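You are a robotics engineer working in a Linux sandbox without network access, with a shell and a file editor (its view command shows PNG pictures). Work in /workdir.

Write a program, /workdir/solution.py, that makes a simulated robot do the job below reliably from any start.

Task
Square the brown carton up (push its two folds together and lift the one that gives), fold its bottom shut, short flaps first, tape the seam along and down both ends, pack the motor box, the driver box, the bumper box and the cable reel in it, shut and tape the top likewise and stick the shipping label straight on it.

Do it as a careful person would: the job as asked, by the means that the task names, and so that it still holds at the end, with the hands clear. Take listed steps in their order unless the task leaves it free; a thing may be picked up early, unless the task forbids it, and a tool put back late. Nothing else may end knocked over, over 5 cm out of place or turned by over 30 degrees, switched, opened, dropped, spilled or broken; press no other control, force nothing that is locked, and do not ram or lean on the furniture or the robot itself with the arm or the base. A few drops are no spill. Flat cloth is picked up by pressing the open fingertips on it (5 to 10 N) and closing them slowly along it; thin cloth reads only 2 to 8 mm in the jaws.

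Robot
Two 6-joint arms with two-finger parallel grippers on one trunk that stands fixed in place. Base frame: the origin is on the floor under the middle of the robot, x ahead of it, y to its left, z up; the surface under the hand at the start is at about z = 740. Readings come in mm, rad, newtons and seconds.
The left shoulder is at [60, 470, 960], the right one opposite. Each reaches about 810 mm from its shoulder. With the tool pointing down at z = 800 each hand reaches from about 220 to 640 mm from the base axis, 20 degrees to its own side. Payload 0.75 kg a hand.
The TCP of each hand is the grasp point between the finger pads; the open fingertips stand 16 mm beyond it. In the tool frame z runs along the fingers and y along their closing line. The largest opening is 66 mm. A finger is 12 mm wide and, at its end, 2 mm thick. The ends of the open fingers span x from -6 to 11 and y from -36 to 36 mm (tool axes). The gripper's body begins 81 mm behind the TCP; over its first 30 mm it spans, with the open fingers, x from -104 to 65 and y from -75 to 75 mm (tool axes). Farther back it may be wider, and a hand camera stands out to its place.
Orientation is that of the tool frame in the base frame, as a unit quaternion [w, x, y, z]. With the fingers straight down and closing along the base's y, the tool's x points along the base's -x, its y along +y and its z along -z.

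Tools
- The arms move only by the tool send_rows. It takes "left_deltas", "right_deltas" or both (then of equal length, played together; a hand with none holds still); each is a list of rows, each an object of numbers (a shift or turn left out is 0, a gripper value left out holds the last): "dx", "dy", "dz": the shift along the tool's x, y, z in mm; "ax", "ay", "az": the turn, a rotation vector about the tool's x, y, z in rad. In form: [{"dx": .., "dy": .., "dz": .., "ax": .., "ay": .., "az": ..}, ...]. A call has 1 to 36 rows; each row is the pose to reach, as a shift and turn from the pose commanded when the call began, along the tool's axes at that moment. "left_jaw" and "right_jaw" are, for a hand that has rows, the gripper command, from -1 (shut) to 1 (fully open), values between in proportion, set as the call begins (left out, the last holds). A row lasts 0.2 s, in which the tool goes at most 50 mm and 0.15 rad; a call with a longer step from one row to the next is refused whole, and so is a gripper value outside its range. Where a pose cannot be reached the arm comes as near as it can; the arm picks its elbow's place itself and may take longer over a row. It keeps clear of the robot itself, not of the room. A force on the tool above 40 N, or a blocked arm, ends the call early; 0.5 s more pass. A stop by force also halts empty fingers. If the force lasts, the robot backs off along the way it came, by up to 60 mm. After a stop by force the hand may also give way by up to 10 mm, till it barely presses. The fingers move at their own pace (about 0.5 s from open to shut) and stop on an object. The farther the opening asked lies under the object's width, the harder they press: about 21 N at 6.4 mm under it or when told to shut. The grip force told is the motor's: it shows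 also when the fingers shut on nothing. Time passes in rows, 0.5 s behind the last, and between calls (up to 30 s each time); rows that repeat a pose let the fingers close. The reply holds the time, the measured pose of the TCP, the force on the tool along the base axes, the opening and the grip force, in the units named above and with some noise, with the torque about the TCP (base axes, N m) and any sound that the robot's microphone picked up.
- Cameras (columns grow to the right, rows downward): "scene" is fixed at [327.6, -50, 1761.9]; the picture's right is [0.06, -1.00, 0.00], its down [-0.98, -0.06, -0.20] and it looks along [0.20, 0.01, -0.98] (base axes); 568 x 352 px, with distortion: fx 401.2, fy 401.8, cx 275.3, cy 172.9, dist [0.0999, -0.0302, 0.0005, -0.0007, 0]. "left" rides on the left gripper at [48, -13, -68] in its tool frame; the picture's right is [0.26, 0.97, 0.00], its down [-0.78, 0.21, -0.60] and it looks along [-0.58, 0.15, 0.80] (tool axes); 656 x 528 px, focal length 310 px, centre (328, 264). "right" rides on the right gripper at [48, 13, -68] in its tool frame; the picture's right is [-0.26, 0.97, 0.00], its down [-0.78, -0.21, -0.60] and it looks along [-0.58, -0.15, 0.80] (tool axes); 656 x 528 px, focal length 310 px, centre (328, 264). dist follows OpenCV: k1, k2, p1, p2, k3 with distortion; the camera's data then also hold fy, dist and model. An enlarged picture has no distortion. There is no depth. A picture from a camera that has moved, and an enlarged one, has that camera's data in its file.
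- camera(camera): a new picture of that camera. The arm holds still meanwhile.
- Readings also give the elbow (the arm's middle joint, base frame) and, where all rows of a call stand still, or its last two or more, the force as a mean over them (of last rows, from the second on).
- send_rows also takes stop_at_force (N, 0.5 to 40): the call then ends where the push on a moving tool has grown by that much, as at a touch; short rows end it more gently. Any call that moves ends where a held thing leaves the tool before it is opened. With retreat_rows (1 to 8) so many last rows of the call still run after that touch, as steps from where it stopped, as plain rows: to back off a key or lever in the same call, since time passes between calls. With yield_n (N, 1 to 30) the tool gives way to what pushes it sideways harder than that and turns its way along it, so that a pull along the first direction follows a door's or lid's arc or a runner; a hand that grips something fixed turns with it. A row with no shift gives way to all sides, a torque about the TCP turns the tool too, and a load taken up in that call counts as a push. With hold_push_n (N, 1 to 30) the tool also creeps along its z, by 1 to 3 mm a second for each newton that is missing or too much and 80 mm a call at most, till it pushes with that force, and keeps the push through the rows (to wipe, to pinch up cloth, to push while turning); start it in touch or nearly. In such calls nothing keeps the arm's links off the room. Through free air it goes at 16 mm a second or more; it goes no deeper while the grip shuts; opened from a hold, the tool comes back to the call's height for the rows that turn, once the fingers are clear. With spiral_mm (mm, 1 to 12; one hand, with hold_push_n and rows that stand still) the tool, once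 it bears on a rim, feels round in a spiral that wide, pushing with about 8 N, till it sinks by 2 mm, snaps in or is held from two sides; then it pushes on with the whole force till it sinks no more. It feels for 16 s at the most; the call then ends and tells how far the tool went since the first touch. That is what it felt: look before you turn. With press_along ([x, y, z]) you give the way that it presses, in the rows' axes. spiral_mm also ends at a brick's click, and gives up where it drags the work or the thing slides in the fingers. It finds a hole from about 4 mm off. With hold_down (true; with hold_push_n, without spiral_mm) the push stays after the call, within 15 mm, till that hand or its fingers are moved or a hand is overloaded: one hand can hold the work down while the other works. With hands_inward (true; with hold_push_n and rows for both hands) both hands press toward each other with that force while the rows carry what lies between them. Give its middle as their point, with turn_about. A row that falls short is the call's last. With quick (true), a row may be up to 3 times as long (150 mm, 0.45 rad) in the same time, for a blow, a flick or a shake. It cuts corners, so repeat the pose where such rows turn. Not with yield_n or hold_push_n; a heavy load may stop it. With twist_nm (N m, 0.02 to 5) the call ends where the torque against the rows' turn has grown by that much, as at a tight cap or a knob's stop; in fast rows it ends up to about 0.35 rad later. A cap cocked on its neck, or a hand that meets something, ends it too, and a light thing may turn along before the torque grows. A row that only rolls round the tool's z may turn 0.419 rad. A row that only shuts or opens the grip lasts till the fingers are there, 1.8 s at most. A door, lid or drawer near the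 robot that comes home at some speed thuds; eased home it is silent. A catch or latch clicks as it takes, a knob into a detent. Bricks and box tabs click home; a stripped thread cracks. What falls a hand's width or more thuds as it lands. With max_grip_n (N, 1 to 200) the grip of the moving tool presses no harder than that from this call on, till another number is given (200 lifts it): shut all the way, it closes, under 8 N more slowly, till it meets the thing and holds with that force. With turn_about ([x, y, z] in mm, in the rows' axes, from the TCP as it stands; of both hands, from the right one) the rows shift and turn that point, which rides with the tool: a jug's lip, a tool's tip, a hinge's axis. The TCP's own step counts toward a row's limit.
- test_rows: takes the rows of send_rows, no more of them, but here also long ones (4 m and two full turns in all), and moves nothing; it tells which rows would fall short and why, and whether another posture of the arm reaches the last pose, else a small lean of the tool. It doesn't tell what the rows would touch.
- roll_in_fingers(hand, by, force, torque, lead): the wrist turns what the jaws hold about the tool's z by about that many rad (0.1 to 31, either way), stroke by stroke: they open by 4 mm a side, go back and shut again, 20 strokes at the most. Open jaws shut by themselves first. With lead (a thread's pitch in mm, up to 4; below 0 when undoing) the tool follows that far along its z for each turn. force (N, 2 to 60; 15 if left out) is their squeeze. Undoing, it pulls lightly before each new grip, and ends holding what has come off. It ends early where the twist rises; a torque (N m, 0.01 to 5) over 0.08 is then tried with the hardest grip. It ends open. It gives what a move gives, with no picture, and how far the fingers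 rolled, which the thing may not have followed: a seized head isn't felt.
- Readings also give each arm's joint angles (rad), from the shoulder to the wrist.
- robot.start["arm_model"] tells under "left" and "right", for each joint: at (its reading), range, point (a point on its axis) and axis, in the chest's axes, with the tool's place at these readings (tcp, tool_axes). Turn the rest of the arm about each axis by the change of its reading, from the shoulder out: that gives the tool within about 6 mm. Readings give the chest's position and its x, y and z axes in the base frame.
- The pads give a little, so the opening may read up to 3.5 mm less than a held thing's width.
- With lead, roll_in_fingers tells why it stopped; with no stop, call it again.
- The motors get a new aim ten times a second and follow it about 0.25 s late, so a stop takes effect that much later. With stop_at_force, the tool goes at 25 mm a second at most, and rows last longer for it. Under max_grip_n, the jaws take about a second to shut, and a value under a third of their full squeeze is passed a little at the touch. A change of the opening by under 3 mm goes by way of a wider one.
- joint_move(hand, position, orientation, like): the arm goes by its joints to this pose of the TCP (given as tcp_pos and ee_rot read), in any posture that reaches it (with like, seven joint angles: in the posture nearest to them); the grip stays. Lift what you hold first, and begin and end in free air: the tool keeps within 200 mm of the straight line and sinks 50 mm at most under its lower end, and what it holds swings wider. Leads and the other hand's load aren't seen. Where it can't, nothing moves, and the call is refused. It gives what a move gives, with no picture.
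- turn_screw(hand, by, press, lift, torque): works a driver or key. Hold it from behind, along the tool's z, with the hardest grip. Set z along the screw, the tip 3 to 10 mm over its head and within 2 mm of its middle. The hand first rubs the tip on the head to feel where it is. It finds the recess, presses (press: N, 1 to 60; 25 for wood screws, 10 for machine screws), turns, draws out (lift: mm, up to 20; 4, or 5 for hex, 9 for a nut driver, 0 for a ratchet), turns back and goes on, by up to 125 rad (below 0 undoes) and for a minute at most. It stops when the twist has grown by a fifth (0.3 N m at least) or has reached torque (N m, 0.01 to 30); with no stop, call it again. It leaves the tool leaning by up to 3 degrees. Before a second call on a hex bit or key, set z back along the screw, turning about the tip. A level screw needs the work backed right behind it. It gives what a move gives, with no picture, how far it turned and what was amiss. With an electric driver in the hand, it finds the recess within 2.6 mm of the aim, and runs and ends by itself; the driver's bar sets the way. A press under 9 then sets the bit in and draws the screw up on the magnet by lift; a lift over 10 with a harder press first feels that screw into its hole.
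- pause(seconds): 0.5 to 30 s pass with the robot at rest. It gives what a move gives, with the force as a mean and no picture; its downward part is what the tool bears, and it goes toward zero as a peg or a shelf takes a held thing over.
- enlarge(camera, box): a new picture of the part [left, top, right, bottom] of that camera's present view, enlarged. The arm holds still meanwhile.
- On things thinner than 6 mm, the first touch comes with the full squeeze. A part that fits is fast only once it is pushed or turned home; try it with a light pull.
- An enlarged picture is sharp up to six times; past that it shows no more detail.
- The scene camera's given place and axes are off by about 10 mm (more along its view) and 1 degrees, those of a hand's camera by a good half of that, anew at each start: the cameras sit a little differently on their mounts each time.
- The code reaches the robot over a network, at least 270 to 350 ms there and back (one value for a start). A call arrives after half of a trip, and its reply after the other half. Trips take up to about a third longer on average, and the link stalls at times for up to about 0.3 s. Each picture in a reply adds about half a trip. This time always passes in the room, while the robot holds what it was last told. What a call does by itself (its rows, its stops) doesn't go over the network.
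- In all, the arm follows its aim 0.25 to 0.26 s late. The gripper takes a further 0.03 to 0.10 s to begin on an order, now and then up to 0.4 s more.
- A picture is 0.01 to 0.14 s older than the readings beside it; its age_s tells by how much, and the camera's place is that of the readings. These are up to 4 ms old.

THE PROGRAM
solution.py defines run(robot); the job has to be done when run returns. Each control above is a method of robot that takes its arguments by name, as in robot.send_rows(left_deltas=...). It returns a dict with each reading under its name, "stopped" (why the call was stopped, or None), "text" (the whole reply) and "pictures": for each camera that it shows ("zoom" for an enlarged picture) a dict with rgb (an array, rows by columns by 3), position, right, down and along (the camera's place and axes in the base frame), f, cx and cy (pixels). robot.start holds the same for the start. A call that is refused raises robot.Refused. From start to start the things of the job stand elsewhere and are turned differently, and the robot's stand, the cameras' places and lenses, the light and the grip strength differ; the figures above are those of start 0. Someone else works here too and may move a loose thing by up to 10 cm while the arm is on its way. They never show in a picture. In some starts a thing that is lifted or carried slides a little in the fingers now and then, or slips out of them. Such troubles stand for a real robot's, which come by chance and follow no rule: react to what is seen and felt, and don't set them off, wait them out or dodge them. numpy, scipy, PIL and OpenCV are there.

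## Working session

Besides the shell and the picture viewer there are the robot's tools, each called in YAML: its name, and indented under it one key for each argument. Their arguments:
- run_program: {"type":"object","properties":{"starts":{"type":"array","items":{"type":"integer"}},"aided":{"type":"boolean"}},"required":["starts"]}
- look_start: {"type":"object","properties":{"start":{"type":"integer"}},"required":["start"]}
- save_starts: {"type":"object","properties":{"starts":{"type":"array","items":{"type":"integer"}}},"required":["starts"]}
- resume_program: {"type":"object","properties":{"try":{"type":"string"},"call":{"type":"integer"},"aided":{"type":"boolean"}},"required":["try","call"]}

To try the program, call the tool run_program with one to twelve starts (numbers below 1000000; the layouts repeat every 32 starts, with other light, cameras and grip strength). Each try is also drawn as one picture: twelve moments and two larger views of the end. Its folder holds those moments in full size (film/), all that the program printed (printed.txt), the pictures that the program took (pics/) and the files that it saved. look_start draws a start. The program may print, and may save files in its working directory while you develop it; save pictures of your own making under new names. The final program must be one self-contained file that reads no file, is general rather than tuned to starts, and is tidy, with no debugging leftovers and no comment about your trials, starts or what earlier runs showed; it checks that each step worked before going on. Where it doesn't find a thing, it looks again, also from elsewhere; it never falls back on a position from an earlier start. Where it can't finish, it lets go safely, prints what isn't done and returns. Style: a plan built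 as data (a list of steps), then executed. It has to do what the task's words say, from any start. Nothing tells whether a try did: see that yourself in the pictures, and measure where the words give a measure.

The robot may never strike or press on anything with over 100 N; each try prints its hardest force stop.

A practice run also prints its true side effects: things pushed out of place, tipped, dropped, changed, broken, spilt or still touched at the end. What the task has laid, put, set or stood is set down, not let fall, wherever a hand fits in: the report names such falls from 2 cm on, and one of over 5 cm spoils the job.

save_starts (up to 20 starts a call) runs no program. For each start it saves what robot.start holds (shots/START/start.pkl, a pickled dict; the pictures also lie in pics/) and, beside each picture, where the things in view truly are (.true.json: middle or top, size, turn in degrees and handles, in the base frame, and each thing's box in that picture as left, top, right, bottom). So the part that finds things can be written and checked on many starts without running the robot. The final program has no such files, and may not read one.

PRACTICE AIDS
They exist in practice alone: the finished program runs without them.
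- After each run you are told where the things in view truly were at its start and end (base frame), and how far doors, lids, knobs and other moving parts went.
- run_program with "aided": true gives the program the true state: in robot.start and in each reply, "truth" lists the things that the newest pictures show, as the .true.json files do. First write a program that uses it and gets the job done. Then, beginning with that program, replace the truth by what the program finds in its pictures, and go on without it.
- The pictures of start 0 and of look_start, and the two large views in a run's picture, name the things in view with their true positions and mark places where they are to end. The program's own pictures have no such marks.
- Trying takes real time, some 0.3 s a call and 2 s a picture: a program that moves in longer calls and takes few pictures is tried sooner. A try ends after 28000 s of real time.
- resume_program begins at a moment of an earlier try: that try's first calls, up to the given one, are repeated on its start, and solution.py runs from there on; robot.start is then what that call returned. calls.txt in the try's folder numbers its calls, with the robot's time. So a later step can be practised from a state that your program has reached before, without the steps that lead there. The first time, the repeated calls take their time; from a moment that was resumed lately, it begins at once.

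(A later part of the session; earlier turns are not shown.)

```bash
cd /workdir && sed -n 275,370p src/h_steps.py; cat src/c_arm.py
```

```text
    rig.move(right=[lift @ swinging(angle) for angle in (123, 130, 137)], speed=50, push=dict(right=-4 * Z))
    rig.call('pause', seconds=10)
    rig.move(right=[lift @ swinging(angle) for angle in range(130, 94, -7)] + [raised(lift @ swinging(80), 30)], speed=70)
    expect(abs(find_lying(bench, (90, 70, 45, 2))[1] - 90) < 8, 'the carton does not stay square')


def find_square(bench, *rolls):
    """Find the squared carton. It may stand top up (0) or bottom up (180), or lie on a long wall (90, -90)."""
    carton = bench.carton
    bench.find(carton, [(carton.under @ pose({0: 50, 90: 79, 180: 124}[abs(roll)] * Z, rot(X, roll)), vec(walls, *carton.form[1:]))
                        for roll in rolls for walls in (88, 92)])


def stands(bench, end, work):
    return near(top_frame(bench.carton.place), top_frame(standing(bench.spots[work], end)), 20, 7)


def stand_up(bench):
    """Take the open carton by a flap and stand it, bottom up, where it is to be shut."""
    rig, carton = bench.rig, bench.carton
    find_square(bench, *((180, 90) if carton.place[2, 2] < -0.5 else (90, 180)))
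    if stands(bench, -1, 'shut'):
        return
    way = list(tipping(carton.place, bench.spots['shut'] @ flat_pose(-4, -2, 0, -3)))  # folding will nudge it back
    bench.approach(left=bench.arms['left'].rest, right=backed(pinching(way[0]), 50), right_jaw=0)
    rig.move(right=pinching(way[0]), speed=70)
    rig.jaws(right=0, rest=3)
    expect(1.2 < rig.width('right') < 6, 'the fingers have missed the flap')
    rig.move(right=list(map(pinching, way)), speed=100, rest=1)
    rig.jaws(right=30)
    rig.move(right=backed(pinching(way[-1]), 50))
    carton.place = way[-1]
    find_square(bench, 180, 90)
    expect(stands(bench, -1, 'shut'), 'the carton does not stand on its spot')


def carry(bench, way, force):
    """Hold the carton between two fingertips, and lead their axle through these places, each with a roll of the right hand."""
    rig, (last, roll) = bench.rig, way[0]
    bench.approach(**pivoting(raised(last, 20), 22, roll), left_jaw=-1, right_jaw=-1)
    rig.move(**both([pivoting(last, 12, roll), pivoting(last, 1, roll)]), speed=40)
    for goal, roll in way:
        for t in np.linspace(0, 1, 2 + int(gap(last, goal)[1] / 10))[1:]:
            axle = between(last, goal, t)
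            squeeze = dict(left=force * axle[:3, 0], right=-force * axle[:3, 0])
            rig.move(**pivoting(axle, 0, roll), speed=50, turn=20, rest=3 * (goal is last), push=squeeze)
        last = goal
    rig.move(**pivoting(last, 1, roll), speed=2, rest=1)
    rig.move(**pivoting(raised(last, 10), 25, roll), speed=50)


def ease_of_carrying(bench, way):
    poses = both([pivoting(axle, out, roll) for axle, roll in way for out in (0, 20)])
    return min(bench.ease(hand, poses[hand], 0, bench.solids(bench.carton)) for hand in HANDS)


def slide(bench, spot, end):
    """The fingertips take the end walls in the middle, or as far beside it as reach asks."""
    under = pose((*bench.carton.middle[:2], TABLE), top_frame(bench.carton.place)[:3, :3])
    ways = [[(place @ pose((0, y, z)), 55) for place in (under, spot)]
            for y in (0, -15, 15, -30, 30, -45, 45, -60, 60) for z in ((80,) if end > 0 else (94, 120))]
    carry(bench, max(ways, key=lambda way: min(2, ease_of_carrying(bench, way))), 6 + 2 * end)


def way_over(bench, spot):
    """Lifted near its top, the carton swings round by its own weight; then it is rolled down over its edge."""
    place, level = bench.carton.place, top_frame(bench.carton.place)[:3, :3]
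    side = np.sign(place[:3, 1] @ (Z - level[:, 1]))
    off, onward = -24 * place[2, 2], side * np.sign(place[:3, 0] @ level[:, 0])
    first, edge = pose(apply(place, (0, off * side, 37)), level), -79 * onward * Y
    arc = [spot @ pose(edge + rot(X, onward * angle) @ (0, onward * (79 + off), 86)) for angle in (45, 36, 27, 18, 9, 0)]
    return [(first, 72), (pose((*first[:2, 3], TABLE + 150), level) @ pose(-20 * Y), 55),
            *((axle, 15) for axle in (raised(arc[0], 16), *arc))]


def shift(bench, work, end):
    """Stand the carton on the spot for some work, with its top (1) or its bottom (-1) up."""
    def arrived(spot, end, *rolls):
        carton.place = standing(spot, end)
        bench.park()
        find_square(bench, 90 - 90 * end, *rolls)

    carton, spot = bench.carton, bench.spots[work]
    find_square(bench, *([90 - 90 * end] if carton.place[2, 2] * end > 0.5 else [180, 90, -90, 0]))
    if carton.place[2, 2] * end < -0.5 and ease_of_carrying(bench, way_over(bench, spot)[:1]) < -6:
        slide(bench, bench.spots['shut'], -end)
        arrived(bench.spots['shut'], -end)
    if carton.place[2, 2] * end < 0.5:
        carry(bench, way_over(bench, spot), 6)
        arrived(spot, end, -90, 90, 180)
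    elif not stands(bench, end, work):
        slide(bench, spot, end)
        arrived(spot, end)
    expect(stands(bench, end, work), 'the carton does not stand on its spot')


# ---------------------------------------------------------------- the arms

HANDS = ('left', 'right')
UPPER_ARM, FOREARM, HAND_LENGTH = 305.9, 300.0, 199.8
ELBOW_CRANK = np.arctan2(60, 300)
WRIST_TO_TOOL = np.array([[0, 0, 1.0], [0, 1, 0], [-1, 0, 0]])
Q_MIN = vec(-3.054, -1.815, 0.035, -3.054, -1.833, -3.054)
Q_MAX = vec(3.054, 1.222, 3.107, 3.054, 2.199, 3.054)
STIFFNESS = vec(80, 250, 210, 80, 45, 11) * 1000  # N mm per rad
TIP = 16.0  # how far the fingertips stand beyond the TCP
OPEN = 66.0
PLATFORM = block((-200, 185), (-800, 800), (0, 843))  # the robot's own, with the distance that its arms keep from it


def lean(azimuth, tilt):
    """A direction that is tilted from straight down toward an azimuth."""
    return vec(cos(azimuth) * sin(tilt), sin(azimuth) * sin(tilt), -cos(tilt))


def attitude(azimuth=0, tilt=0, spin=0):
    """The fingers straight down, spun about the vertical, then tilted toward an azimuth."""
    return rot(vec(sin(azimuth), -cos(azimuth), 0), tilt) @ rot(Z, spin) @ frame(-Z, y=Y)


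def tip(point, rotation, spot=(0, 0, TIP)):
    """The tool pose that has a spot of the fingers, by default their very end, at this point."""
    return pose(point, rotation) @ pose(-vec(*spot))


@lru_cache
def fingers(width):
    """Points all over either finger, in the tool frame."""
    return [np.array([(3.5 + x * breadth, side * (width / 2 + y * depth), z)
                      for z, breadth, depth in ((TIP, 6, 2), (-7, 14, 12), (-30, 22, 22), (-52, 30, 32), (-70, 30, 32))
                      for x in (-1, 0, 1) for y in (0, 1)]) for side in (1, -1)]


class Arm:
    """Kinematics of one arm, with the errors of its joints' zeros, its sag and its friction."""

    def __init__(self, name, scene_camera):
        self.name = name
        self.side = 1 if name == 'left' else -1
        self.shoulder = vec(60, 470 * self.side, 960)
        swing, radius = (120, 280) if self.side * scene_camera[1] > 480 else (30, 220)  # out of the scene camera's sight
        self.rest = pose(self.shoulder + radius * lean(self.side * swing, 90) + 120 * Z, attitude(spin=self.side * (swing - 30)))
        self.q_error, self.base_error = np.zeros(6), np.zeros(3)
        sight = frame(vec(-0.58, 0.15 * self.side, 0.80), x=vec(0.26 * self.side, 0.97, 0))
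        self.mount = self.told_mount = pose((48, -13 * self.side, -68), sight)
        self.body = [block((-20, 20), (-76, 76), (-96, -70)), block((-45, 26), (-32, 32), (-220, -96)),
                     block((36, 65), vec(-14, 14) - 13 * self.side, (-94, -68)), block((-112, -45), (-22, 22), (-140, -97))]
        self.body_points = cloud(self.body)
        self.hold(None)
        self.goal = self.q_goal = self.sent = None  # pose wanted, readings wanted, pose last commanded
        self.rub = np.zeros(6)  # the way that each joint last moved
        self.push = np.zeros(3)
        self.contact = np.zeros(3)  # where in the tool frame a push acts
        self.adrift = False  # the pose last commanded is known only roughly

    def hold(self, thing, grip=np.eye(4), weight=0):
        """Note what the hand holds, the tool's pose in that thing's frame, and how many newtons of it the hand bears."""
        self.thing, self.grip, self.weight = thing, grip, weight

    def chain(self, q):
        """Tool pose, joint axes and points on them, as the robot reckons them from its readings."""
        s = -self.side
        waist = rz(s * q[0])
        elbow = self.shoulder + waist @ ry(q[1] + ELBOW_CRANK)[:, 2] * UPPER_ARM
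        fore = waist @ ry(q[1] + q[2] - np.pi / 2)
        wrist = elbow + fore[:, 0] * FOREARM
        rolled = fore @ rx(s * q[3])
        hand = rolled @ ry(q[4]) @ rx(s * q[5])
        axes = np.array([s * Z, waist[:, 1], waist[:, 1], s * fore[:, 0], rolled[:, 1], s * hand[:, 0]])
        points = np.array([self.shoulder, self.shoulder, elbow, wrist, wrist, wrist])
        return pose(wrist + hand[:, 0] * HAND_LENGTH, hand @ WRIST_TO_TOOL), axes, points

    def true_pose(self, q):
        return pose(self.base_error) @ self.chain(q + self.q_error)[0]

    def swept(self, targets, width):
        """Points all over the hand, and what it holds, at these poses."""
        held = [cloud(moved(inv(self.grip), self.thing.shape(*self.thing.form)))] if self.thing else []
        points = np.vstack([self.body_points, *fingers(width), *((f[6:] + f[:-6]) / 2 for f in fingers(width)), *held])
        return np.vstack([apply(target, points) for target in targets])

    def solids(self, q):
        """The hand without its fingers, the forearm and the upper arm."""
        tool, _, points = self.chain(q + self.q_error)
        links = [block((-32, 32), (-32, 32), (-20, norm(b - a) + 20), pose(a, frame(b - a, x=Z + X / 100)))
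                 for a, b in (points[2:4], points[1:3])]
        return moved(pose(self.base_error), moved(tool, self.body) + links)

    def wrist(self, target):
        return target[:3, 3] - target[:3, 2] * HAND_LENGTH - self.base_error - self.shoulder

    def postures(self, target):
        """Joint readings at which the tool truly has this pose, as far as the arm reaches: wrist bent down, then up."""
        s, wrist = -self.side, self.wrist(target)
        reach = np.clip(norm(wrist), 100, UPPER_ARM + FOREARM - 6)
        waist = np.arctan2(wrist[1], wrist[0])
        q1 = (np.arctan2(np.hypot(*wrist[:2]), wrist[2]) - ELBOW_CRANK
              - np.arccos((UPPER_ARM ** 2 + reach ** 2 - FOREARM ** 2) / (2 * UPPER_ARM * reach)))
        q2 = ELBOW_CRANK + np.arccos((reach ** 2 - UPPER_ARM ** 2 - FOREARM ** 2) / (2 * UPPER_ARM * FOREARM))
        rest = (rz(waist) @ ry(q1 + q2 - np.pi / 2)).T @ target[:3, :3] @ WRIST_TO_TOOL.T
        bend = np.arccos(np.clip(rest[0, 0], -1, 1))
        return [vec(s * waist, q1, q2, s * np.arctan2(k * rest[1, 0], -k * rest[2, 0]), k * bend,
                    s * np.arctan2(k * rest[0, 1], k * rest[0, 2])) - self.q_error for k in (1, -1)]

    def solve(self, target, near=None):
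        options = self.postures(target)
        if near is None:
            return options[int(abs(options[0][3]) > 2.85)]
        return min(options, key=lambda q: np.abs(q - near).sum())

    def margin(self, target):
        """Roughly how many mm a pose is from full stretch, from a joint's end and from a straight wrist."""
        slack = UPPER_ARM + FOREARM - 12 - norm(self.wrist(target))
        q = self.postures(target)[0]
        ends = np.minimum(q - Q_MIN, Q_MAX - q) - vec(0.05, 0.03, 0.03, 0.1, 0.1, 0.05)
        return min(slack, 150 * ends.min(), 100 * (abs(q[4]) - 0.15))

    def offing(self, targets, width):
        """How far these poses keep the hand from the platform, both in truth and as the robot reckons them."""
        return clearance(self.swept([*targets, *(self.chain(self.solve(target))[0] for target in targets)], width), [PLATFORM])

    def aloft(self, target, level):
        """The pose with its wrist raised to a level, and drawn in as far as it has to be."""
        wrist = self.wrist(target)
        rise = max(0, level - self.shoulder[2] - wrist[2])
        span = np.sqrt(max(norm(wrist), 580) ** 2 - (wrist[2] + rise) ** 2)
        return pose((*wrist[:2] * min(0, span / norm(wrist[:2]) - 1), rise)) @ target

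    def sweep(self, first, last):
        """Poses, one row apart, that lead from one posture to another with all joints turning evenly."""
        count = 1 + int(np.abs(last - first).max() / 0.2)
        while True:
            poses = [self.true_pose(q) for q in np.linspace(first, last, count + 1)]
            excess = max(np.max(np.divide(gap(a, b), (40, 7))) for a, b in zip(poses, poses[1:]))
            if excess <= 1:
                return poses
            count = int(count * excess) + 1

    def looking(self, eye, target, spin=0, rise=0.35):
        """The pose that has the hand's camera at eye, with the target above the fingers in its picture."""
        free = self.mount[:3, 2] - rise * self.mount[:3, 1]
        rotation = frame(np.subtract(target, eye), x=-vec(cos(spin), sin(spin), 0)) @ frame(free, x=X).T
        return tip(eye, rotation, self.mount[:3, 3])

    def command(self, q, push):
        """The pose to command so that the joints come to q and the tool exerts this force."""
        self.rub = np.clip(self.rub + (q - self.q_goal) / 0.004, -1, 1)
        self.q_goal = q
        tool, axes, points = self.chain(q)
        upper, fore, along, across = (axes @ np.cross(v, -Z) for v in (
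            unit(points[2] - points[1]), unit(points[3] - points[2]), tool[:3, 2], tool[:3, 0]))
        sag = (vec(0, 17, 0, 0, 0, 0) * upper + vec(0, 12.3, 9.9, 0, 0, 0) * fore
               + vec(0, 3, 3.6, 10.5, 6.8, 0) * along + vec(0, -1.3, 1.5, -1.6, -2.5, 0) * across) / 1000
        sag -= self.weight * np.cross(axes, (tool @ inv(self.grip))[:3, 3] - points)[:, 2] / STIFFNESS
        effort = np.cross(axes, apply(tool, self.contact) - points) @ push / STIFFNESS - sag
        friction = vec(4.6, 3.6, 6.3, 5, 3.8, 7.4) / 1000 + vec(0, 0.48, 0.45, 0, 0, 0) * np.abs(effort)
        return self.chain(q + effort + friction * self.rub)[0]
```

```bash
cd /workdir && cat src/e_rig.py src/f_bench.py src/i_plan.py
```

```text
# ---------------------------------------------------------------- the robot

SHORT = 'held thing|out of reach'  # the stops that a move in free air goes on after


def jaw(width):
    return float(np.clip(2 * width / OPEN - 1, -1, 1))


class Rig:
    """The robot, spoken to in true poses."""

    def __init__(self, robot):
        self.robot, self.reading = robot, robot.start
        self.scene = View('scene', robot.start['pictures']['scene'], None, None)
        self.arms = {name: Arm(name, self.scene.place[:3, 3]) for name in HANDS}
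        self.errors, self.scene_error = np.zeros(36), np.eye(4)
        self.table_tones = {}
        for name in HANDS:
            self.adopt(name)

    def call(self, tool, **arguments):
        reply = getattr(self.robot, tool)(**arguments)
        if 'left_tcp_pos' in reply:
            self.reading = reply
        return reply

    def q(self, hand):
        return np.delete(self.reading[hand + '_joint angles'], 2)

    def where(self, hand):
        return self.arms[hand].true_pose(self.q(hand))

    def lag(self, hand):
        return (self.where(hand) - self.arms[hand].goal)[:3, 3]

    def width(self, hand):
        return self.reading[hand + '_width']

    def lost(self, hand):
        return self.arms[hand].weight > 0 and self.width(hand) < 12

    def adopt(self, hand):
        """Take the place that the arm has got to as its goal."""
        arm = self.arms[hand]
        arm.goal, arm.push = self.where(hand), np.zeros(3)
        arm.q_goal = arm.solve(arm.goal, self.q(hand))
        arm.sent, arm.adrift = arm.command(arm.q_goal, arm.push), True

    def anchor(self, hands):
        """Command their goals outright, so that the next rows start from poses and postures that are known."""
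        for arm in map(self.arms.get, hands):
            turn = np.roll(Rotation.from_matrix(arm.sent[:3, :3]).as_quat(), 1)
            try:
                self.call('joint_move', hand=arm.name, position=arm.sent[:3, 3].tolist(), orientation=turn.tolist(),
                          like=np.insert(arm.q_goal, 2, 0).tolist())
                arm.adrift = False
            except self.robot.Refused:
                if not near(self.where(arm.name), arm.goal, 15, 6):
                    self.adopt(arm.name)
                    raise

    def move(self, speed=160, turn=32, rest=0, push=None, harmless='held thing', **options):
        """Take left= and right= through their poses in step, going on after harmless stops. push gives the forces to end with."""
        paths = {hand: options.pop(hand) for hand in HANDS if hand in options}
        paths = {hand: path if isinstance(path, list) else [path] for hand, path in paths.items()}
        legs = max(map(len, paths.values()))
        paths = {hand: [self.arms[hand].goal] + path + path[-1:] * (legs - len(path)) for hand, path in paths.items()}
        rows = []
        for leg in range(legs):
            size = max(np.max(np.divide(gap(*path[leg:leg + 2]), (speed, turn))) for path in paths.values())
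            count = max(1, int(np.ceil(size / 0.2 - 1e-6)))
            rows += [{hand: between(*path[leg:leg + 2], (i + 1) / count) for hand, path in paths.items()}
                     for i in range(count)]
        forces = {hand: np.linspace(self.arms[hand].push, (push or {}).get(hand, np.zeros(3)), min(len(rows), 4) + 1)[1:]
                  for hand in paths}
        rows += rows[-1:] * rest
        first = 0
        while first < len(rows):
            for hand in paths:
                arm = self.arms[hand]
                origin, deltas = inv(arm.sent), []
                for i in range(first, min(first + 36, len(rows))):
                    arm.goal, arm.push = rows[i][hand], forces[hand][min(i, len(forces[hand]) - 1)]
                    wanted = arm.command(arm.solve(arm.goal, arm.q_goal), arm.push)
                    arm.sent = between(arm.sent, wanted, 1 / max(1, *np.divide(gap(arm.sent, wanted), (49, 8.4))))
                    step = origin @ arm.sent
                    values = [*step[:3, 3], *Rotation.from_matrix(step[:3, :3]).as_rotvec()]
                    deltas.append(dict(zip(('dx', 'dy', 'dz', 'ax', 'ay', 'az'), map(float, values))))
                options[hand + '_deltas'] = deltas
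            reply = self.call('send_rows', **options)
            stopped = reply['stopped'] or re.search(r'out of reach\D*\d*|$', reply['text']).group()
            if stopped:
                for hand in paths:
                    self.adopt(hand)
                expect(re.search(harmless, stopped) and not any(map(self.lost, paths)), f'a move was stopped: {stopped}')
            first += max(1, int(re.search(r'\d+|$', stopped).group() or 36)) if stopped else 36

    def jaws(self, rest=2, **options):
        """Set the openings of left= and right=, in mm."""
        for hand in HANDS:
            if hand in options:
                options[hand + '_jaw'] = jaw(options[hand])
                options[hand] = self.arms[hand].goal
        self.move(rest=rest, push={hand: arm.push for hand, arm in self.arms.items()}, **options)

    def set_errors(self, errors):
        self.errors, self.scene_error = errors, small_pose(errors[30:])
        for arm, own in zip(self.arms.values(), errors[:30].reshape(2, 15)):
            arm.q_error, arm.base_error, arm.mount = own[:6], own[6:9], arm.told_mount @ small_pose(own[9:])
            arm.goal = arm.true_pose(arm.q_goal)

    def camera_place(self, view):
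        if view.camera == 'scene':
            return view.told @ self.scene_error
        arm = self.arms[view.camera]
        return arm.true_pose(view.q[view.camera]) @ arm.mount

    def develop(self, view):
        """Work out where a picture was taken, what colours it shows and what the robot hides in it."""
        view.place = self.camera_place(view)
        if view.camera in self.table_tones:
            view.sort_colours(self.table_tones[view.camera])
            parts = []
            for hand, arm in self.arms.items():
                parts += [apply(arm.true_pose(view.q[hand]), finger) for finger in fingers(view.widths[hand])]
                parts += [corners(solid) for solid in arm.solids(view.q[hand]) if hand != view.camera]
            view.mask_out(parts)
        return view

    def view(self, camera, box=None):
        if box is None:
            picture = self.call('camera', camera=camera)['pictures'][camera]
        else:
            picture = self.call('enlarge', camera=camera, box=[int(v) for v in box])['pictures']['zoom']
        return self.develop(View(camera, picture, {hand: self.q(hand) for hand in HANDS},
                                 {hand: self.width(hand) for hand in HANDS}))

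    def close_up(self, points, rim):
        """An enlarged scene picture that shows these points and about rim mm around them."""
        self.scene.place = self.camera_place(self.scene)
        pixels, whole = self.scene.pixels(points), vec(*self.scene.shape[::-1])
        size = whole * np.clip(np.max((np.ptp(pixels, axis=0) + 0.8 * rim) / whole), 1 / 6, 1)
        corner = np.clip((pixels.min(0) + pixels.max(0) - size) / 2, 0, whole - size)
        return self.view('scene', [*corner, *(corner + size)])


# ---------------------------------------------------------------- the bench

TABLE_TOP = block((0, 1200), (-1200, 1200), (0, TABLE))


def brighter_half(tones):
    return np.median(tones[tones[:, 2] > np.percentile(tones[:, 2], 40)], 0)


class Bench:
    """The table and the things on it as last seen, and the robot that looks and moves among them."""

    def __init__(self, rig):
        self.rig, self.arms = rig, rig.arms
        self.carton = Thing('brown carton', 'brown orange', carton_shape, [(lying(2), vec(2, *[0] * 8))], range(-90, 90, 5))
        self.leaflet = Thing('leaflet', 'white brown orange', leaflet_shape, [resting(0, form=[120])], range(-24, 25, 3))
        self.feeder = Thing('label feeder', 'white dark', feeder_shape, [resting(75.5)], range(-60, 61, 6))
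        self.gun = Thing('tape gun', 'red orange', gun_shape, GUN_RESTS, range(-60, 61, 6))
        self.label = Thing('shipping label', 'white dark', label_shape, [resting(0)])
        self.goods = {good.name: good for good in (Thing('bumper box', 'blue', box_shape, box_rests(66, 46, 32)),
                                                   Thing('driver box', 'pink', box_shape, box_rests(72, 48, 22)),
                                                   Thing('motor box', 'white', box_shape, box_rests(52, 48, 38)),
                                                   Thing('cable reel', 'white green', reel_shape, REEL_RESTS, [0]))}
        self.things = []  # those that stand on the table
        self.last_view = None  # the picture that a thing was last sought in
        self.table = None  # its lowest and its highest x and y
        self.spots = {}  # where the carton is to be for each kind of work
        self.homes = {}  # where each thing was taken from
        self.passes = Counter()  # how often the tape gun has gone over either end of the carton

    def solids(self, *left_out):
        left_out += tuple(arm.thing for arm in self.arms.values())
        return [solid for thing in self.things if thing not in left_out for solid in thing.solids()]

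    def under_label(self):
        return block((-61, 0), (-42, 42), (-55, 0), self.feeder.place)

    def footing(self, points):
        """How far these points are inside the table's edges."""
        return min(np.min(points[..., :2] - self.table[0]), np.min(self.table[1] - points[..., :2]))

    def ease(self, hand, targets, width, solids):
        """The least room, in mm, that an arm has at these poses."""
        arm = self.arms[hand]
        margin = min(map(arm.margin, targets))
        if margin < 0:
            return margin
        return min(margin, arm.offing(targets, width), clearance(arm.swept(targets, width), [*solids, self.under_label()]))

    def route(self, hand, target, solids):
        """A way to the target that rises as far as it must to clear the solids."""
        def upright(a, b):  # a straight line does, unless it would whirl the wrist round
            return arm.sweep(a, b) if a[4] * b[4] < 0 or abs(a[3] - b[3]) > 0.6 else []

        arm, ways = self.arms[hand], []
        first, last = arm.q_goal, arm.solve(target)
        for level in range(900, 1300, 35):
            up, over = (np.clip(arm.solve(arm.aloft(end, level), q), Q_MIN + 0.03, Q_MAX - 0.03)
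                        for end, q in ((arm.goal, first), (target, last)))
            poses = arm.sweep(up, over)
            room = clearance(arm.swept(poses, OPEN), solids)
            ways.append((min(room, 25) + level / 200 * (1 if room < 0 else -1), up, poses, over))
            if room > 25:
                break
        _, up, poses, over = max(ways, key=lambda way: way[0])
        return upright(first, up) + poses + upright(over, last) + [target]

    def go(self, **options):
        """Take left= and right= through free air to their poses."""
        hands = [hand for hand in HANDS if hand in options]
        expect(all(self.arms[hand].margin(options[hand]) > -40 for hand in hands), 'the work is out of reach')
        solids = [PLATFORM, TABLE_TOP, *self.solids()]
        solids += [solid for hand, arm in self.arms.items() if hand not in hands for solid in arm.solids(arm.q_goal)]
        options.update({hand: self.route(hand, options[hand], solids) for hand in hands})
        self.rig.anchor(hand for hand in hands if self.arms[hand].adrift)
        self.rig.move(speed=200, turn=35, harmless=SHORT, **options)
        self.rig.anchor(hand for hand in hands
                        if self.arms[hand].adrift or np.abs(self.rig.q(hand) - self.arms[hand].q_goal).max() > 0.06)

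    def park(self, *hands):
        self.go(**{hand: self.arms[hand].rest for hand in hands or HANDS})

    def find_table(self, view):
        """Its near left corner gives its place: there it is bare, with the floor behind it. Returns bare points in its middle."""
        self.rig.table_tones['scene'] = brighter_half(view.tones_at(grid((330, -560), (720, 300), 8, TABLE).reshape(-1, 3)))
        points = grid((150, -950), (1000, 950), 5, TABLE)
        bare = np.uint8(sample(self.rig.develop(view).coloured('table'), view.pixels(points), 0) > 0.5)
        bare = points[cv2.erode(bare, np.ones((11, 11), np.uint8)) > 0]
        front = bare[:, 0].min() - 25
        left = bare[bare[:, 0] <= front + 85, 1].max() + 25
        self.table = vec(front, left - 1200), vec(front + 650, left)
        return bare[(bare[:, 0] < 600) & (np.abs(bare[:, 1] + 130) < 380)]

    def close_up(self, thing, rim=70):
        return self.rig.close_up(np.vstack([corners(solid) for solid in thing.solids()]), rim)

    def recognise(self, thing, view, radius, yaws, states):
        """Give the thing the likeliest of these states (place, form; the expected one first), fitted to the picture.

        Tells how sure that is.
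        """
        self.last_view, others, fits = view, self.solids(thing), []
        bend = 3 * (np.ptp([form for _, form in states], axis=0) > 0)
        for (rank, (place, form)), sought in itertools.product(enumerate(states), (False, True)):
            thing.place, thing.form = place, form
            higher = [solid for solid in others if corners(solid)[:, 2].max() > thing.middle[2]]
            if sought:
                spot(view, thing, radius, yaws, higher, self.table)
            support = refine(thing, [view], form_spread=bend, rounds=COARSE if sought else NEAR_BY, others=others)
            doubt = (0.04 * (rank > 0) + 0.06 * (not near(thing.place, place, 20, 10))
                     + 0.35 * (spot(view, thing, 0, [0], higher, self.table) < 0.2))
            fits.append((support - doubt, thing.place, thing.form))
        support, thing.place, thing.form = max(fits, key=lambda fit: fit[0])
        return support

    def overlook(self, point, yaw):
        """A picture of a point from above, taken by the nearer hand; it is widest along this yaw."""
        hand = HANDS[int(point[1] < 0)]
        arm = self.arms[hand]
        way = (point - arm.shoulder)[:2]
        eye = point - 380 * lean(heading(way), np.interp(norm(way), (300, 760), (0, 46)))
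        spin = heading(way) + wrap(yaw + 90 - heading(way), 180)
        self.go(**{hand: arm.looking(eye, point, spin, 0.48), hand + '_jaw': 1}, rest=1)
        view = self.rig.view(hand)
        self.park(hand)
        return view

    def glances(self, thing):
        """Pictures to seek a thing in, and how far: from the scene camera, then with the arms away, then from the hands."""
        last = thing.middle
        yield self.close_up(thing), 130
        self.park()
        spot(self.rig.view('scene'), thing, 800, thing.yaws, self.solids(thing), self.table)
        yield self.close_up(thing), 800
        for place in (thing.place, *(flat_pose(460, y, TABLE, 0) for y in (280, 40, -200, -400, -600))):
            point = np.clip(place[:3, 3], (300, -640, TABLE), (660, 440, TABLE + 60))
            yield self.overlook(point, heading(place[:, 0])), 300 + norm(point - last)

    def find(self, thing, states=None):
        """Bring a thing's place up to date. What is unexpected in the scene camera is looked at from a hand as well."""
        states = states or thing.states()
        thing.place, thing.form = place, form = states[0]
        best = 0.35, place, form
        for view, radius in self.glances(thing):
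            support = self.recognise(thing, view, radius, thing.yaws, states)
            if support > 0.5 and near(thing.place, place, 30, 12) and np.allclose(thing.form, form, atol=15) and not thing.astray:
                return
            if view.camera in HANDS:
                support = (support + 0.2 * thing.astray) * (gap(view.place, thing.place)[0] < 600)
            else:
                support *= view.shows(view.pixels(cloud(thing.solids()))).mean()
            best = max(best, (support, thing.place, thing.form), key=lambda fit: fit[0])
            thing.place, thing.form = best[1:]
            if best[0] > (0.65 if view.camera in HANDS else 0.9):
                break
        if best[0] < 0.5:
            thing.place, thing.form = place, form
            raise Trouble(f'the {thing.name} is nowhere to be seen')
        thing.astray = False

    def confirm(self, thing, hand):
        """Make sure with the hand's own camera that a thing is where it should be, and see where exactly."""
        view, known = self.rig.view(hand), thing.place
        support = self.recognise(thing, view, 12, [0], thing.states())
        if support < 0.75:
            support = max(support, self.recognise(thing, view, 150, range(-40, 41, 10), thing.states()))
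        if support < 0.3:
            thing.place, thing.astray = known, True
        expect(near(thing.place, known, 20, 15) and not thing.astray, f'the {thing.name} is not where it should be')

    def glimpse(self):
        """The carton's place in a picture taken with the hands at work; as it was known if they hide too much of it."""
        carton, known = self.carton, self.carton.place
        support = self.recognise(carton, self.close_up(carton), 100, [0], [(known, carton.form)])
        seen, carton.place = carton.place, known
        return seen if support > 0.45 else known

    def approach(self, **options):
        """Go to the carton, and make sure that it has not been moved meanwhile."""
        self.go(**options)
        expect(near(self.glimpse(), self.carton.place, 7, 3.5), 'the carton has been moved')

    def check_hold(self, hand):
        """Make sure that the hand still has its thing, and see how that sits in the fingers."""
        arm, view, tool = self.arms[hand], self.rig.view(hand), self.rig.where(hand)
        expect(not self.rig.lost(hand), f'the {arm.thing.name} has slipped out of the fingers')

        def fit(slide, rounds):
            def change(numbers):
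                arm.thing.place = tool @ small_pose(numbers) @ inv(pose(slide) @ arm.grip)

            change(np.zeros(6))
            support, = adjust([(view, arm.thing)], change, (5, 1, 5, 0.02, 0.2, 0.02), rounds)
            return support, inv(arm.thing.place) @ tool

        fits = [fit((x, 0, z), ((12, False), *FINE)) for x in (0, -8, 8, -16) for z in (0, -5, 5)]
        fits += [fit(0 * X, ((25, False), (12, False), *FINE)), fit(0 * X, ((60, True), (30, True), *COARSE))]
        support, grip = max(fits, key=lambda fit: fit[0])
        if support > 0.5:
            arm.grip = grip
        return support


# ---------------------------------------------------------------- the plan

BOTTOM, TOP = NEAR, FAR = -1, 1
PLAN = [('find everything', survey),
        ('clear the way', clear_the_way),
        ('draw the flat carton into reach', drag_flat),
        ('square the carton up', square_up),
        ('stand it bottom up', stand_up),
        ('fold one short bottom flap', fold_short_flap, BOTTOM, FAR),
        ('fold the other short bottom flap', fold_short_flap, BOTTOM, NEAR),
        ('fold the long bottom flaps', fold_long_flaps, BOTTOM),
        ('tape the bottom', tape, BOTTOM),
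        ('leave the tape gun in its place', tidy_gun),
        ('turn the carton over', shift, 'pack', TOP),
        ('pack the motor box', pack, 'motor box', 40),
        ('pack the bumper box', pack, 'bumper box', -33),
        ('pack the driver box', pack, 'driver box', -31),
        ('pack the cable reel', pack, 'cable reel', 40),
        ('fold one short top flap', fold_short_flap, TOP, FAR),
        ('fold the other short top flap', fold_short_flap, TOP, NEAR),
        ('fold the long top flaps', fold_long_flaps, TOP),
        ('tape the top', tape, TOP),
        ('take the label', take_label),
        ('stick the label on', stick_label),
        ('take the hands away and look the carton over', look_over),
        ('leave the tape gun in its place again', tidy_gun)]
ATTEMPTS = 5


def withdraw(bench):
    """Take both hands off the work, and put what they hold back where it came from."""
    rig = bench.rig
    for hand, arm in bench.arms.items():
        arm.contact = np.zeros(3)
        if rig.lost(hand):
            arm.thing.place, arm.thing.astray = arm.goal @ inv(arm.grip), True
            arm.hold(None)
        if arm.thing is None:
            rig.jaws(**{hand: rig.width(hand) + 25}, max_grip_n=200)
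    rig.move(**{hand: raised(backed(arm.goal, 20), 25) for hand, arm in bench.arms.items()}, speed=60, harmless=SHORT)
    for hand, arm in bench.arms.items():
        if arm.thing is bench.gun:
            put_gun_back(bench)
        elif arm.thing in bench.goods.values():
            set_down(bench, hand, bench.homes[arm.thing.name])
        bench.park(hand)


def attempt(bench, name, step, *arguments):
    try:
        step(bench, *arguments)
        return True
    except (Trouble, bench.rig.robot.Refused) as trouble:
        print(f'Could not {name}: {trouble}')
        return False


def run(robot):
    bench = Bench(Rig(robot))
    for number, step in enumerate(PLAN):
        for _ in range(ATTEMPTS):
            if attempt(bench, *step):
                break
            attempt(bench, 'withdraw', withdraw) or attempt(bench, 'withdraw', withdraw)
        else:
            print('Not done: ' + '; '.join(name for name, *_ in PLAN[number:]))
            return
    print('Done.')
```

```bash
cd /workdir && tail -45 solution.py; cat dev/dbg.py; cat tools/mk.sh
```

```text
_run, FULL = run, list(PLAN)
def run(robot):
    first, d = 0, None
    if START in G.resume:
        G.marks = pickle.load(open(f'/workdir/runs/{G.resume[START]}_start{START}/marks.pkl', 'rb'))
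        first = min(G.marks, key=lambda k: abs(pickle.loads(G.marks[k])['reading']['time'] - robot.start['time'])); d = pickle.loads(G.marks[first]); G.first = first
        G.marks = {k: v for k, v in G.marks.items() if k <= first}
        robot.start.setdefault('pictures', {})['scene'] = dict(d['scene'], rgb=np.zeros((352, 568, 3), np.uint8))
        for k, v in d['reading'].items(): robot.start.setdefault(k, v)
    G.scene = {k: v for k, v in robot.start['pictures']['scene'].items() if k != 'rgb'}; see(robot.start)
    def staged(k, name, step):
        def f(bench, *a):
            if G.bench is None:
                G.bench = bench
                if d: restore(bench, d)
            G.marks.setdefault(k, state()); G.step, G.k = name, k
            if k >= G.stop or G.fails >= G.tries: raise Stop()
            say(f"== {k} {name} call {G.n} t={bench.rig.reading['time']:.0f}")
            try: step(bench, *a)
            except Exception as e: G.fails += 1; log('FAILED', e); raise
        return f
    PLAN[:] = [(name, staged(k, name, step), *a) for k, (name, step, *a) in enumerate(FULL)][first:]
    try: _run(robot)
    except Stop: say('stopped at', G.k, 'call', G.n)
    except Exception: say('\n'.join(l[:170] for l in traceback.format_exc().splitlines() if l.strip()[:1] not in '^~')[-900:])
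    if not G.dry: pickle.dump(G.shots, open('shots.pkl', 'wb')); pickle.dump(G.marks, open('marks.pkl', 'wb'))
    print(' ' * 3000)
def true_roller(b):
    b.rig.close_up(np.array([b.carton.middle, b.rig.where('right')[:3, 3]]), 250); T = dict(G.fresh)
    if 'red tape gun' not in T: b.rig.view('right'); T.update(G.fresh)
    K = true_carton(T)[0]; g = T['red tape gun']
    if K is not None: G.top = top_frame(K)
    c, h = (apply(inv(G.top), p)[1] for p in (g['centre'], g['handles'][0]))
    return f"true y {c + 1.5 * (c - h):.1f} (c {c:.1f}) read {fl(apply(inv(G.top) @ b.rig.where('right') @ inv(b.arms['right'].grip), ROLLER))} top {fl(G.top[:2, 3])}"
G.resume={70:'084'}; G.tries=1; G.stop=10
def exp(b):
    rig, carton, arm = b.rig, b.carton, b.arms['right']; top, hold = top_frame(carton.place), SEAM_HOLD
    def go(x, z, p, f, n=1, speed=20, d=0):
        T = rolling(b, top, x, z, p, 4)
        rig.move(right=[T] * n, left=top @ hold, speed=speed, push=dict(right=top[:3,:3] @ (-f,0,-d), left=top[:3,:3] @ (f*.5,0,-14)))
        say((x, z), 'read', fl(apply(inv(top) @ rig.where('right'), arm.contact)), 'tcp', fl(top[:3,:3].T @ rig.lag('right')), 'w', rig.width('right'), rig.reading.get('heard'))
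    go(142, 0, 22, 0, speed=60); go(136, -50, 34, 0, speed=60); go(126, -50, 34, 6, 4, 15)
    for z in range(-45, 16, 5): go(126, z, 34, 6)
    go(110, 30, 15, 0); b.rig.view('right')
FULL[9]=('exp',exp)


# ================= development helpers
import os, pickle, time, sys, traceback
np.set_printoptions(precision=1, suppress=True, linewidth=200)
START = int(re.search(r'start(\d+)', os.getcwd()).group(1)) if 'start' in os.getcwd() else 0
class G: n = 0; truth = {}; fresh = {}; shots = []; marks = {}; bench = None; resume = {}; loud = (); stop = 99; step = ''; tries = 3; k = 0; dry = False; fails = 0
def ints(v): return str(np.round(v).astype(int).tolist()).replace(' ', '')
def fl(v): return str(np.round(np.asarray(v, float), 1).tolist()).replace(' ', '')
def log(*a): open('log.txt', 'a').write(' '.join(map(str, a)) + '\n')
def say(*a): print(*a); log(*a)
def slim(r): return {a: b for a, b in r.items() if a not in ('pictures', 'truth', 'text', 'arm_model')}
def see(r):
    if r.get('truth'): G.fresh = {t['name']: t for t in r['truth']}; G.truth.update(G.fresh)
def wrapm(cls, name):
    old = getattr(cls, name)
    def deco(f): setattr(cls, name, lambda *a, **k: f(old, *a, **k))
    return deco
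def caller():
    for f in traceback.extract_stack()[::-1]:
        if f.name not in ('caller', '_', '<lambda>', 'move', 'go', 'jaws', 'park', 'call', 'view', 'close_up', 'glances', 'find', 'recognise', 'approach'): return f'{f.name}:{f.lineno}'
@wrapm(Rig, 'call')
def _(old, s, tool, **k):
    r = old(s, tool, **k); G.n += 1; see(r)
    for c, p in (r.get('pictures') or {}).items():
        G.shots.append(dict(n=G.n, camera=k.get('camera', c), picture={a: b for a, b in p.items() if a != 'rgb'}, reading=slim(s.reading), truth=r.get('truth'), state=state(), by=caller()))
        log(f'   PIC {len(G.shots)} n={G.n}', k.get('camera'), caller())
    if re.search('short|reach|clear', r.get('text', '')): say('   TEXT', G.n, caller(), ' '.join(l for l in r['text'].splitlines() if re.search('short|reach|clear', l))[:200])
    if r.get('stopped'): say('   STOPPED', G.n, caller(), r['stopped'][:160])
    if r.get('heard'): log('   HEARD', G.n, r['heard'])
    return r
@wrapm(Rig, 'move')
def _(old, s, **k):
    try: return old(s, **k)
    finally:
        o = f"  [{G.n} t={s.reading['time']:.0f}] {caller()}"
        for h in HANDS:
            if h in k: m = s.where(h); o += f" |{h[0]} {ints(m[:3,3])} e{fl(m[:3,3]-s.arms[h].goal[:3,3])} F{ints(s.reading[h+'_ft_force'])} w{s.width(h):.0f}"
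        log(o)
SIDES = ('left', 'back', 'right', 'front')
def true_carton(T):
    n = 'brown carton '
    th = [T[n + k + ' wall']['now'] if k != 'back' else 180 - T[n + k + ' wall']['now'] for k in SIDES[:3] if n + k + ' wall' in T]
    if not th: return None, None
    th = th[0]; u = vec(-cos(th), sin(th), 0); m = vec(sin(th), cos(th), 0)
    mid = dict(left=110 * X + 2 * m, right=-110 * X - 2 * m, back=75 * u + 2 * Y, front=-75 * u - 2 * Y)
    A, B, form = [], [], vec(th, *[np.nan] * 8)
    for i, k in enumerate(SIDES):
        for e, s in (('bottom', -1), ('top', 1)):
            t = T.get(f'{n}{k} {e} flap')
            if t: A.append(mid[k] + s * Z * (44 if k in ('left', 'right') else 48)); B.append(t['pivot']); form[3 + 2 * s + i] = t['now']
        t = T.get(f'{n}{k} wall' if k != 'front' else n[:-1])
        if t: A.append(mid[k]); B.append(t['centre'])
    A, B = np.array(A), np.array(B); R = Rotation.align_vectors(B - B.mean(0), A - A.mean(0))[0].as_matrix()
    return pose(B.mean(0) - R @ A.mean(0), R), form
def versus(thing, T=None):
    T = G.fresh if T is None else T
    o = f'{thing.name} {ints(thing.middle)}'
    if thing.shape is carton_shape:
        K, form = true_carton(T); o += f' h{heading(thing.place[:, 0]):.0f} {ints(thing.form)}'
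        if K is not None: o += f' ERR {fl(thing.middle - K[:3, 3])} {gap(K, thing.place)[1]:.1f}deg z{fl(K[:3, 2])} true {ints(np.nan_to_num(form, nan=-99))}'
        return o
    t = T.get('red tape gun' if thing.shape is gun_shape else 'shipping label' if thing.shape is feeder_shape else thing.name)
    if not t: return o
    c = apply(thing.place, (-36.5, -9.5, 0)) if thing.shape is gun_shape else thing.middle
    return o + f" ERR {fl(c - t['centre'])} yaw {wrap(heading(thing.place[:, 0]) - (t.get('yaw') or 0), 90):.0f} tilt {t.get('tilt')}"
@wrapm(Bench, 'recognise')
def _(old, s, thing, view, *a, **k):
    r = old(s, thing, view, *a, **k); log(f'   SEEN {view.camera} {r:.2f}', versus(thing)); return r
@wrapm(Bench, 'check_hold')
def _(old, s, hand):
    a = s.arms[hand]; g = a.grip; r = old(s, hand); log('   HOLD', fl(a.grip[:3, 3] - g[:3, 3]), f'{gap(a.grip, g)[1]:.1f}deg', versus(a.thing)); return r
def every(b): return {t.name: t for t in (b.carton, b.leaflet, b.feeder, b.gun, b.label, *b.goods.values())}
def state():
    b = G.bench
    if b is None: return None
    return pickle.dumps(dict(n=G.n, truth=G.truth, things={n: (t.place, t.form) for n, t in every(b).items()}, fallen=[n for n, t in every(b).items() if t.astray], on=[t.name for t in b.things],
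        bench={k: v for k, v in b.__dict__.items() if k not in ('rig', 'arms', 'carton', 'leaflet', 'feeder', 'gun', 'label', 'goods', 'things', 'last_view')},
        errors=b.rig.errors, tones=b.rig.table_tones, reading=slim(b.rig.reading), scene=G.scene,
        arms={h: dict({k: a.__dict__[k] for k in ('goal', 'q_goal', 'sent', 'rub', 'push', 'contact', 'adrift', 'grip', 'weight')}, thing=a.thing and a.thing.name) for h, a in b.arms.items()}))
def restore(b, d):
    T = every(b); G.n, G.truth = d['n'], d['truth']
    for n, (p, f) in d['things'].items(): T[n].place, T[n].form = p, f
    for n in d.get('fallen', ()): T[n].astray = True
    b.things = [T[n] for n in d['on']]; b.__dict__.update(d['bench']); b.rig.reading = d['reading']; b.rig.set_errors(d['errors']); b.rig.table_tones = d['tones']
    for h, a in d['arms'].items(): b.arms[h].__dict__.update(a, thing=T.get(a['thing']))
class Stop(Exception): pass
def peek(b, tag='', thing=None):
    thing = thing or b.carton; b.close_up(thing); say('   PEEK', tag, versus(thing), [n for n in G.fresh if 'tape' in n and 'gun' not in n] or '')
_run, FULL = run, list(PLAN)
def run(robot):
    first, d = 0, None
    if START in G.resume:
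        G.marks = pickle.load(open(f'/workdir/runs/{G.resume[START]}_start{START}/marks.pkl', 'rb'))
        first = min(G.marks, key=lambda k: abs(pickle.loads(G.marks[k])['reading']['time'] - robot.start['time'])); d = pickle.loads(G.marks[first]); G.first = first
        G.marks = {k: v for k, v in G.marks.items() if k <= first}
        robot.start.setdefault('pictures', {})['scene'] = dict(d['scene'], rgb=np.zeros((352, 568, 3), np.uint8))
        for k, v in d['reading'].items(): robot.start.setdefault(k, v)
    G.scene = {k: v for k, v in robot.start['pictures']['scene'].items() if k != 'rgb'}; see(robot.start)
    def staged(k, name, step):
        def f(bench, *a):
            if G.bench is None:
                G.bench = bench
                if d: restore(bench, d)
            G.marks.setdefault(k, state()); G.step, G.k = name, k
            if k >= G.stop or G.fails >= G.tries: raise Stop()
            say(f"== {k} {name} call {G.n} t={bench.rig.reading['time']:.0f}")
            try: step(bench, *a)
            except Exception as e: G.fails += 1; log('FAILED', e); raise
        return f
    PLAN[:] = [(name, staged(k, name, step), *a) for k, (name, step, *a) in enumerate(FULL)][first:]
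    try: _run(robot)
    except Stop: say('stopped at', G.k, 'call', G.n)
    except Exception: say('\n'.join(l[:170] for l in traceback.format_exc().splitlines() if l.strip()[:1] not in '^~')[-900:])
    if not G.dry: pickle.dump(G.shots, open('shots.pkl', 'wb')); pickle.dump(G.marks, open('marks.pkl', 'wb'))
    print(' ' * 3000)
def true_roller(b):
    b.rig.close_up(np.array([b.carton.middle, b.rig.where('right')[:3, 3]]), 250); T = dict(G.fresh)
    if 'red tape gun' not in T: b.rig.view('right'); T.update(G.fresh)
    K = true_carton(T)[0]; g = T['red tape gun']
    if K is not None: G.top = top_frame(K)
    c, h = (apply(inv(G.top), p)[1] for p in (g['centre'], g['handles'][0]))
    return f"true y {c + 1.5 * (c - h):.1f} (c {c:.1f}) read {fl(apply(inv(G.top) @ b.rig.where('right') @ inv(b.arms['right'].grip), ROLLER))} top {fl(G.top[:2, 3])}"
#!/bin/bash
# solution.py = src + dev helpers + stdin
cd /workdir; cat src/[a-y]_*.py dev/dbg.py > solution.py; tee dev/exp.py >> solution.py; python3 -c "import solution" && python3 -m pyflakes solution.py 2>/dev/null | grep -v "redefinition\|imported but" | head
```

```bash
cd /workdir && grep -n "TEXT\|Could not\|STEP\|spots" runs/083_start130/log.txt | cut -c1-330 | head -50
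```

```text
307:   TEXT 238 carry:1581 left hand out of reach, approached as far as the arm can: row 4 (row 4: joint 4 at its end (1 is at the shoulder); short by 9.0 mm and 0.035 rad)
476:   TEXT 366 carry:1581 left hand out of reach, approached as far as the arm can: row 1 (row 1: joint 4 at its end (1 is at the shoulder); short by 8.0 mm and 0.052 rad)
498:   TEXT 384 carry:1576 left hand out of reach, approached as far as the arm can: row 1 (row 1: the arm would meet the robot's body; short by 4.0 mm and 0.0 rad)
512:   TEXT 395 carry:1576 left hand out of reach, approached as far as the arm can: row 2 (row 2: the arm would meet the robot's body; short by 8.0 mm and 0.0 rad)
526:   TEXT 406 carry:1576 left hand out of reach, approached as far as the arm can: row 2 (row 2: the arm would meet the robot's body; short by 7.0 mm and 0.0 rad)
540:   TEXT 417 carry:1576 left hand out of reach, approached as far as the arm can: row 2 (row 2: the arm would meet the robot's body; short by 6.0 mm and 0.0 rad)
```

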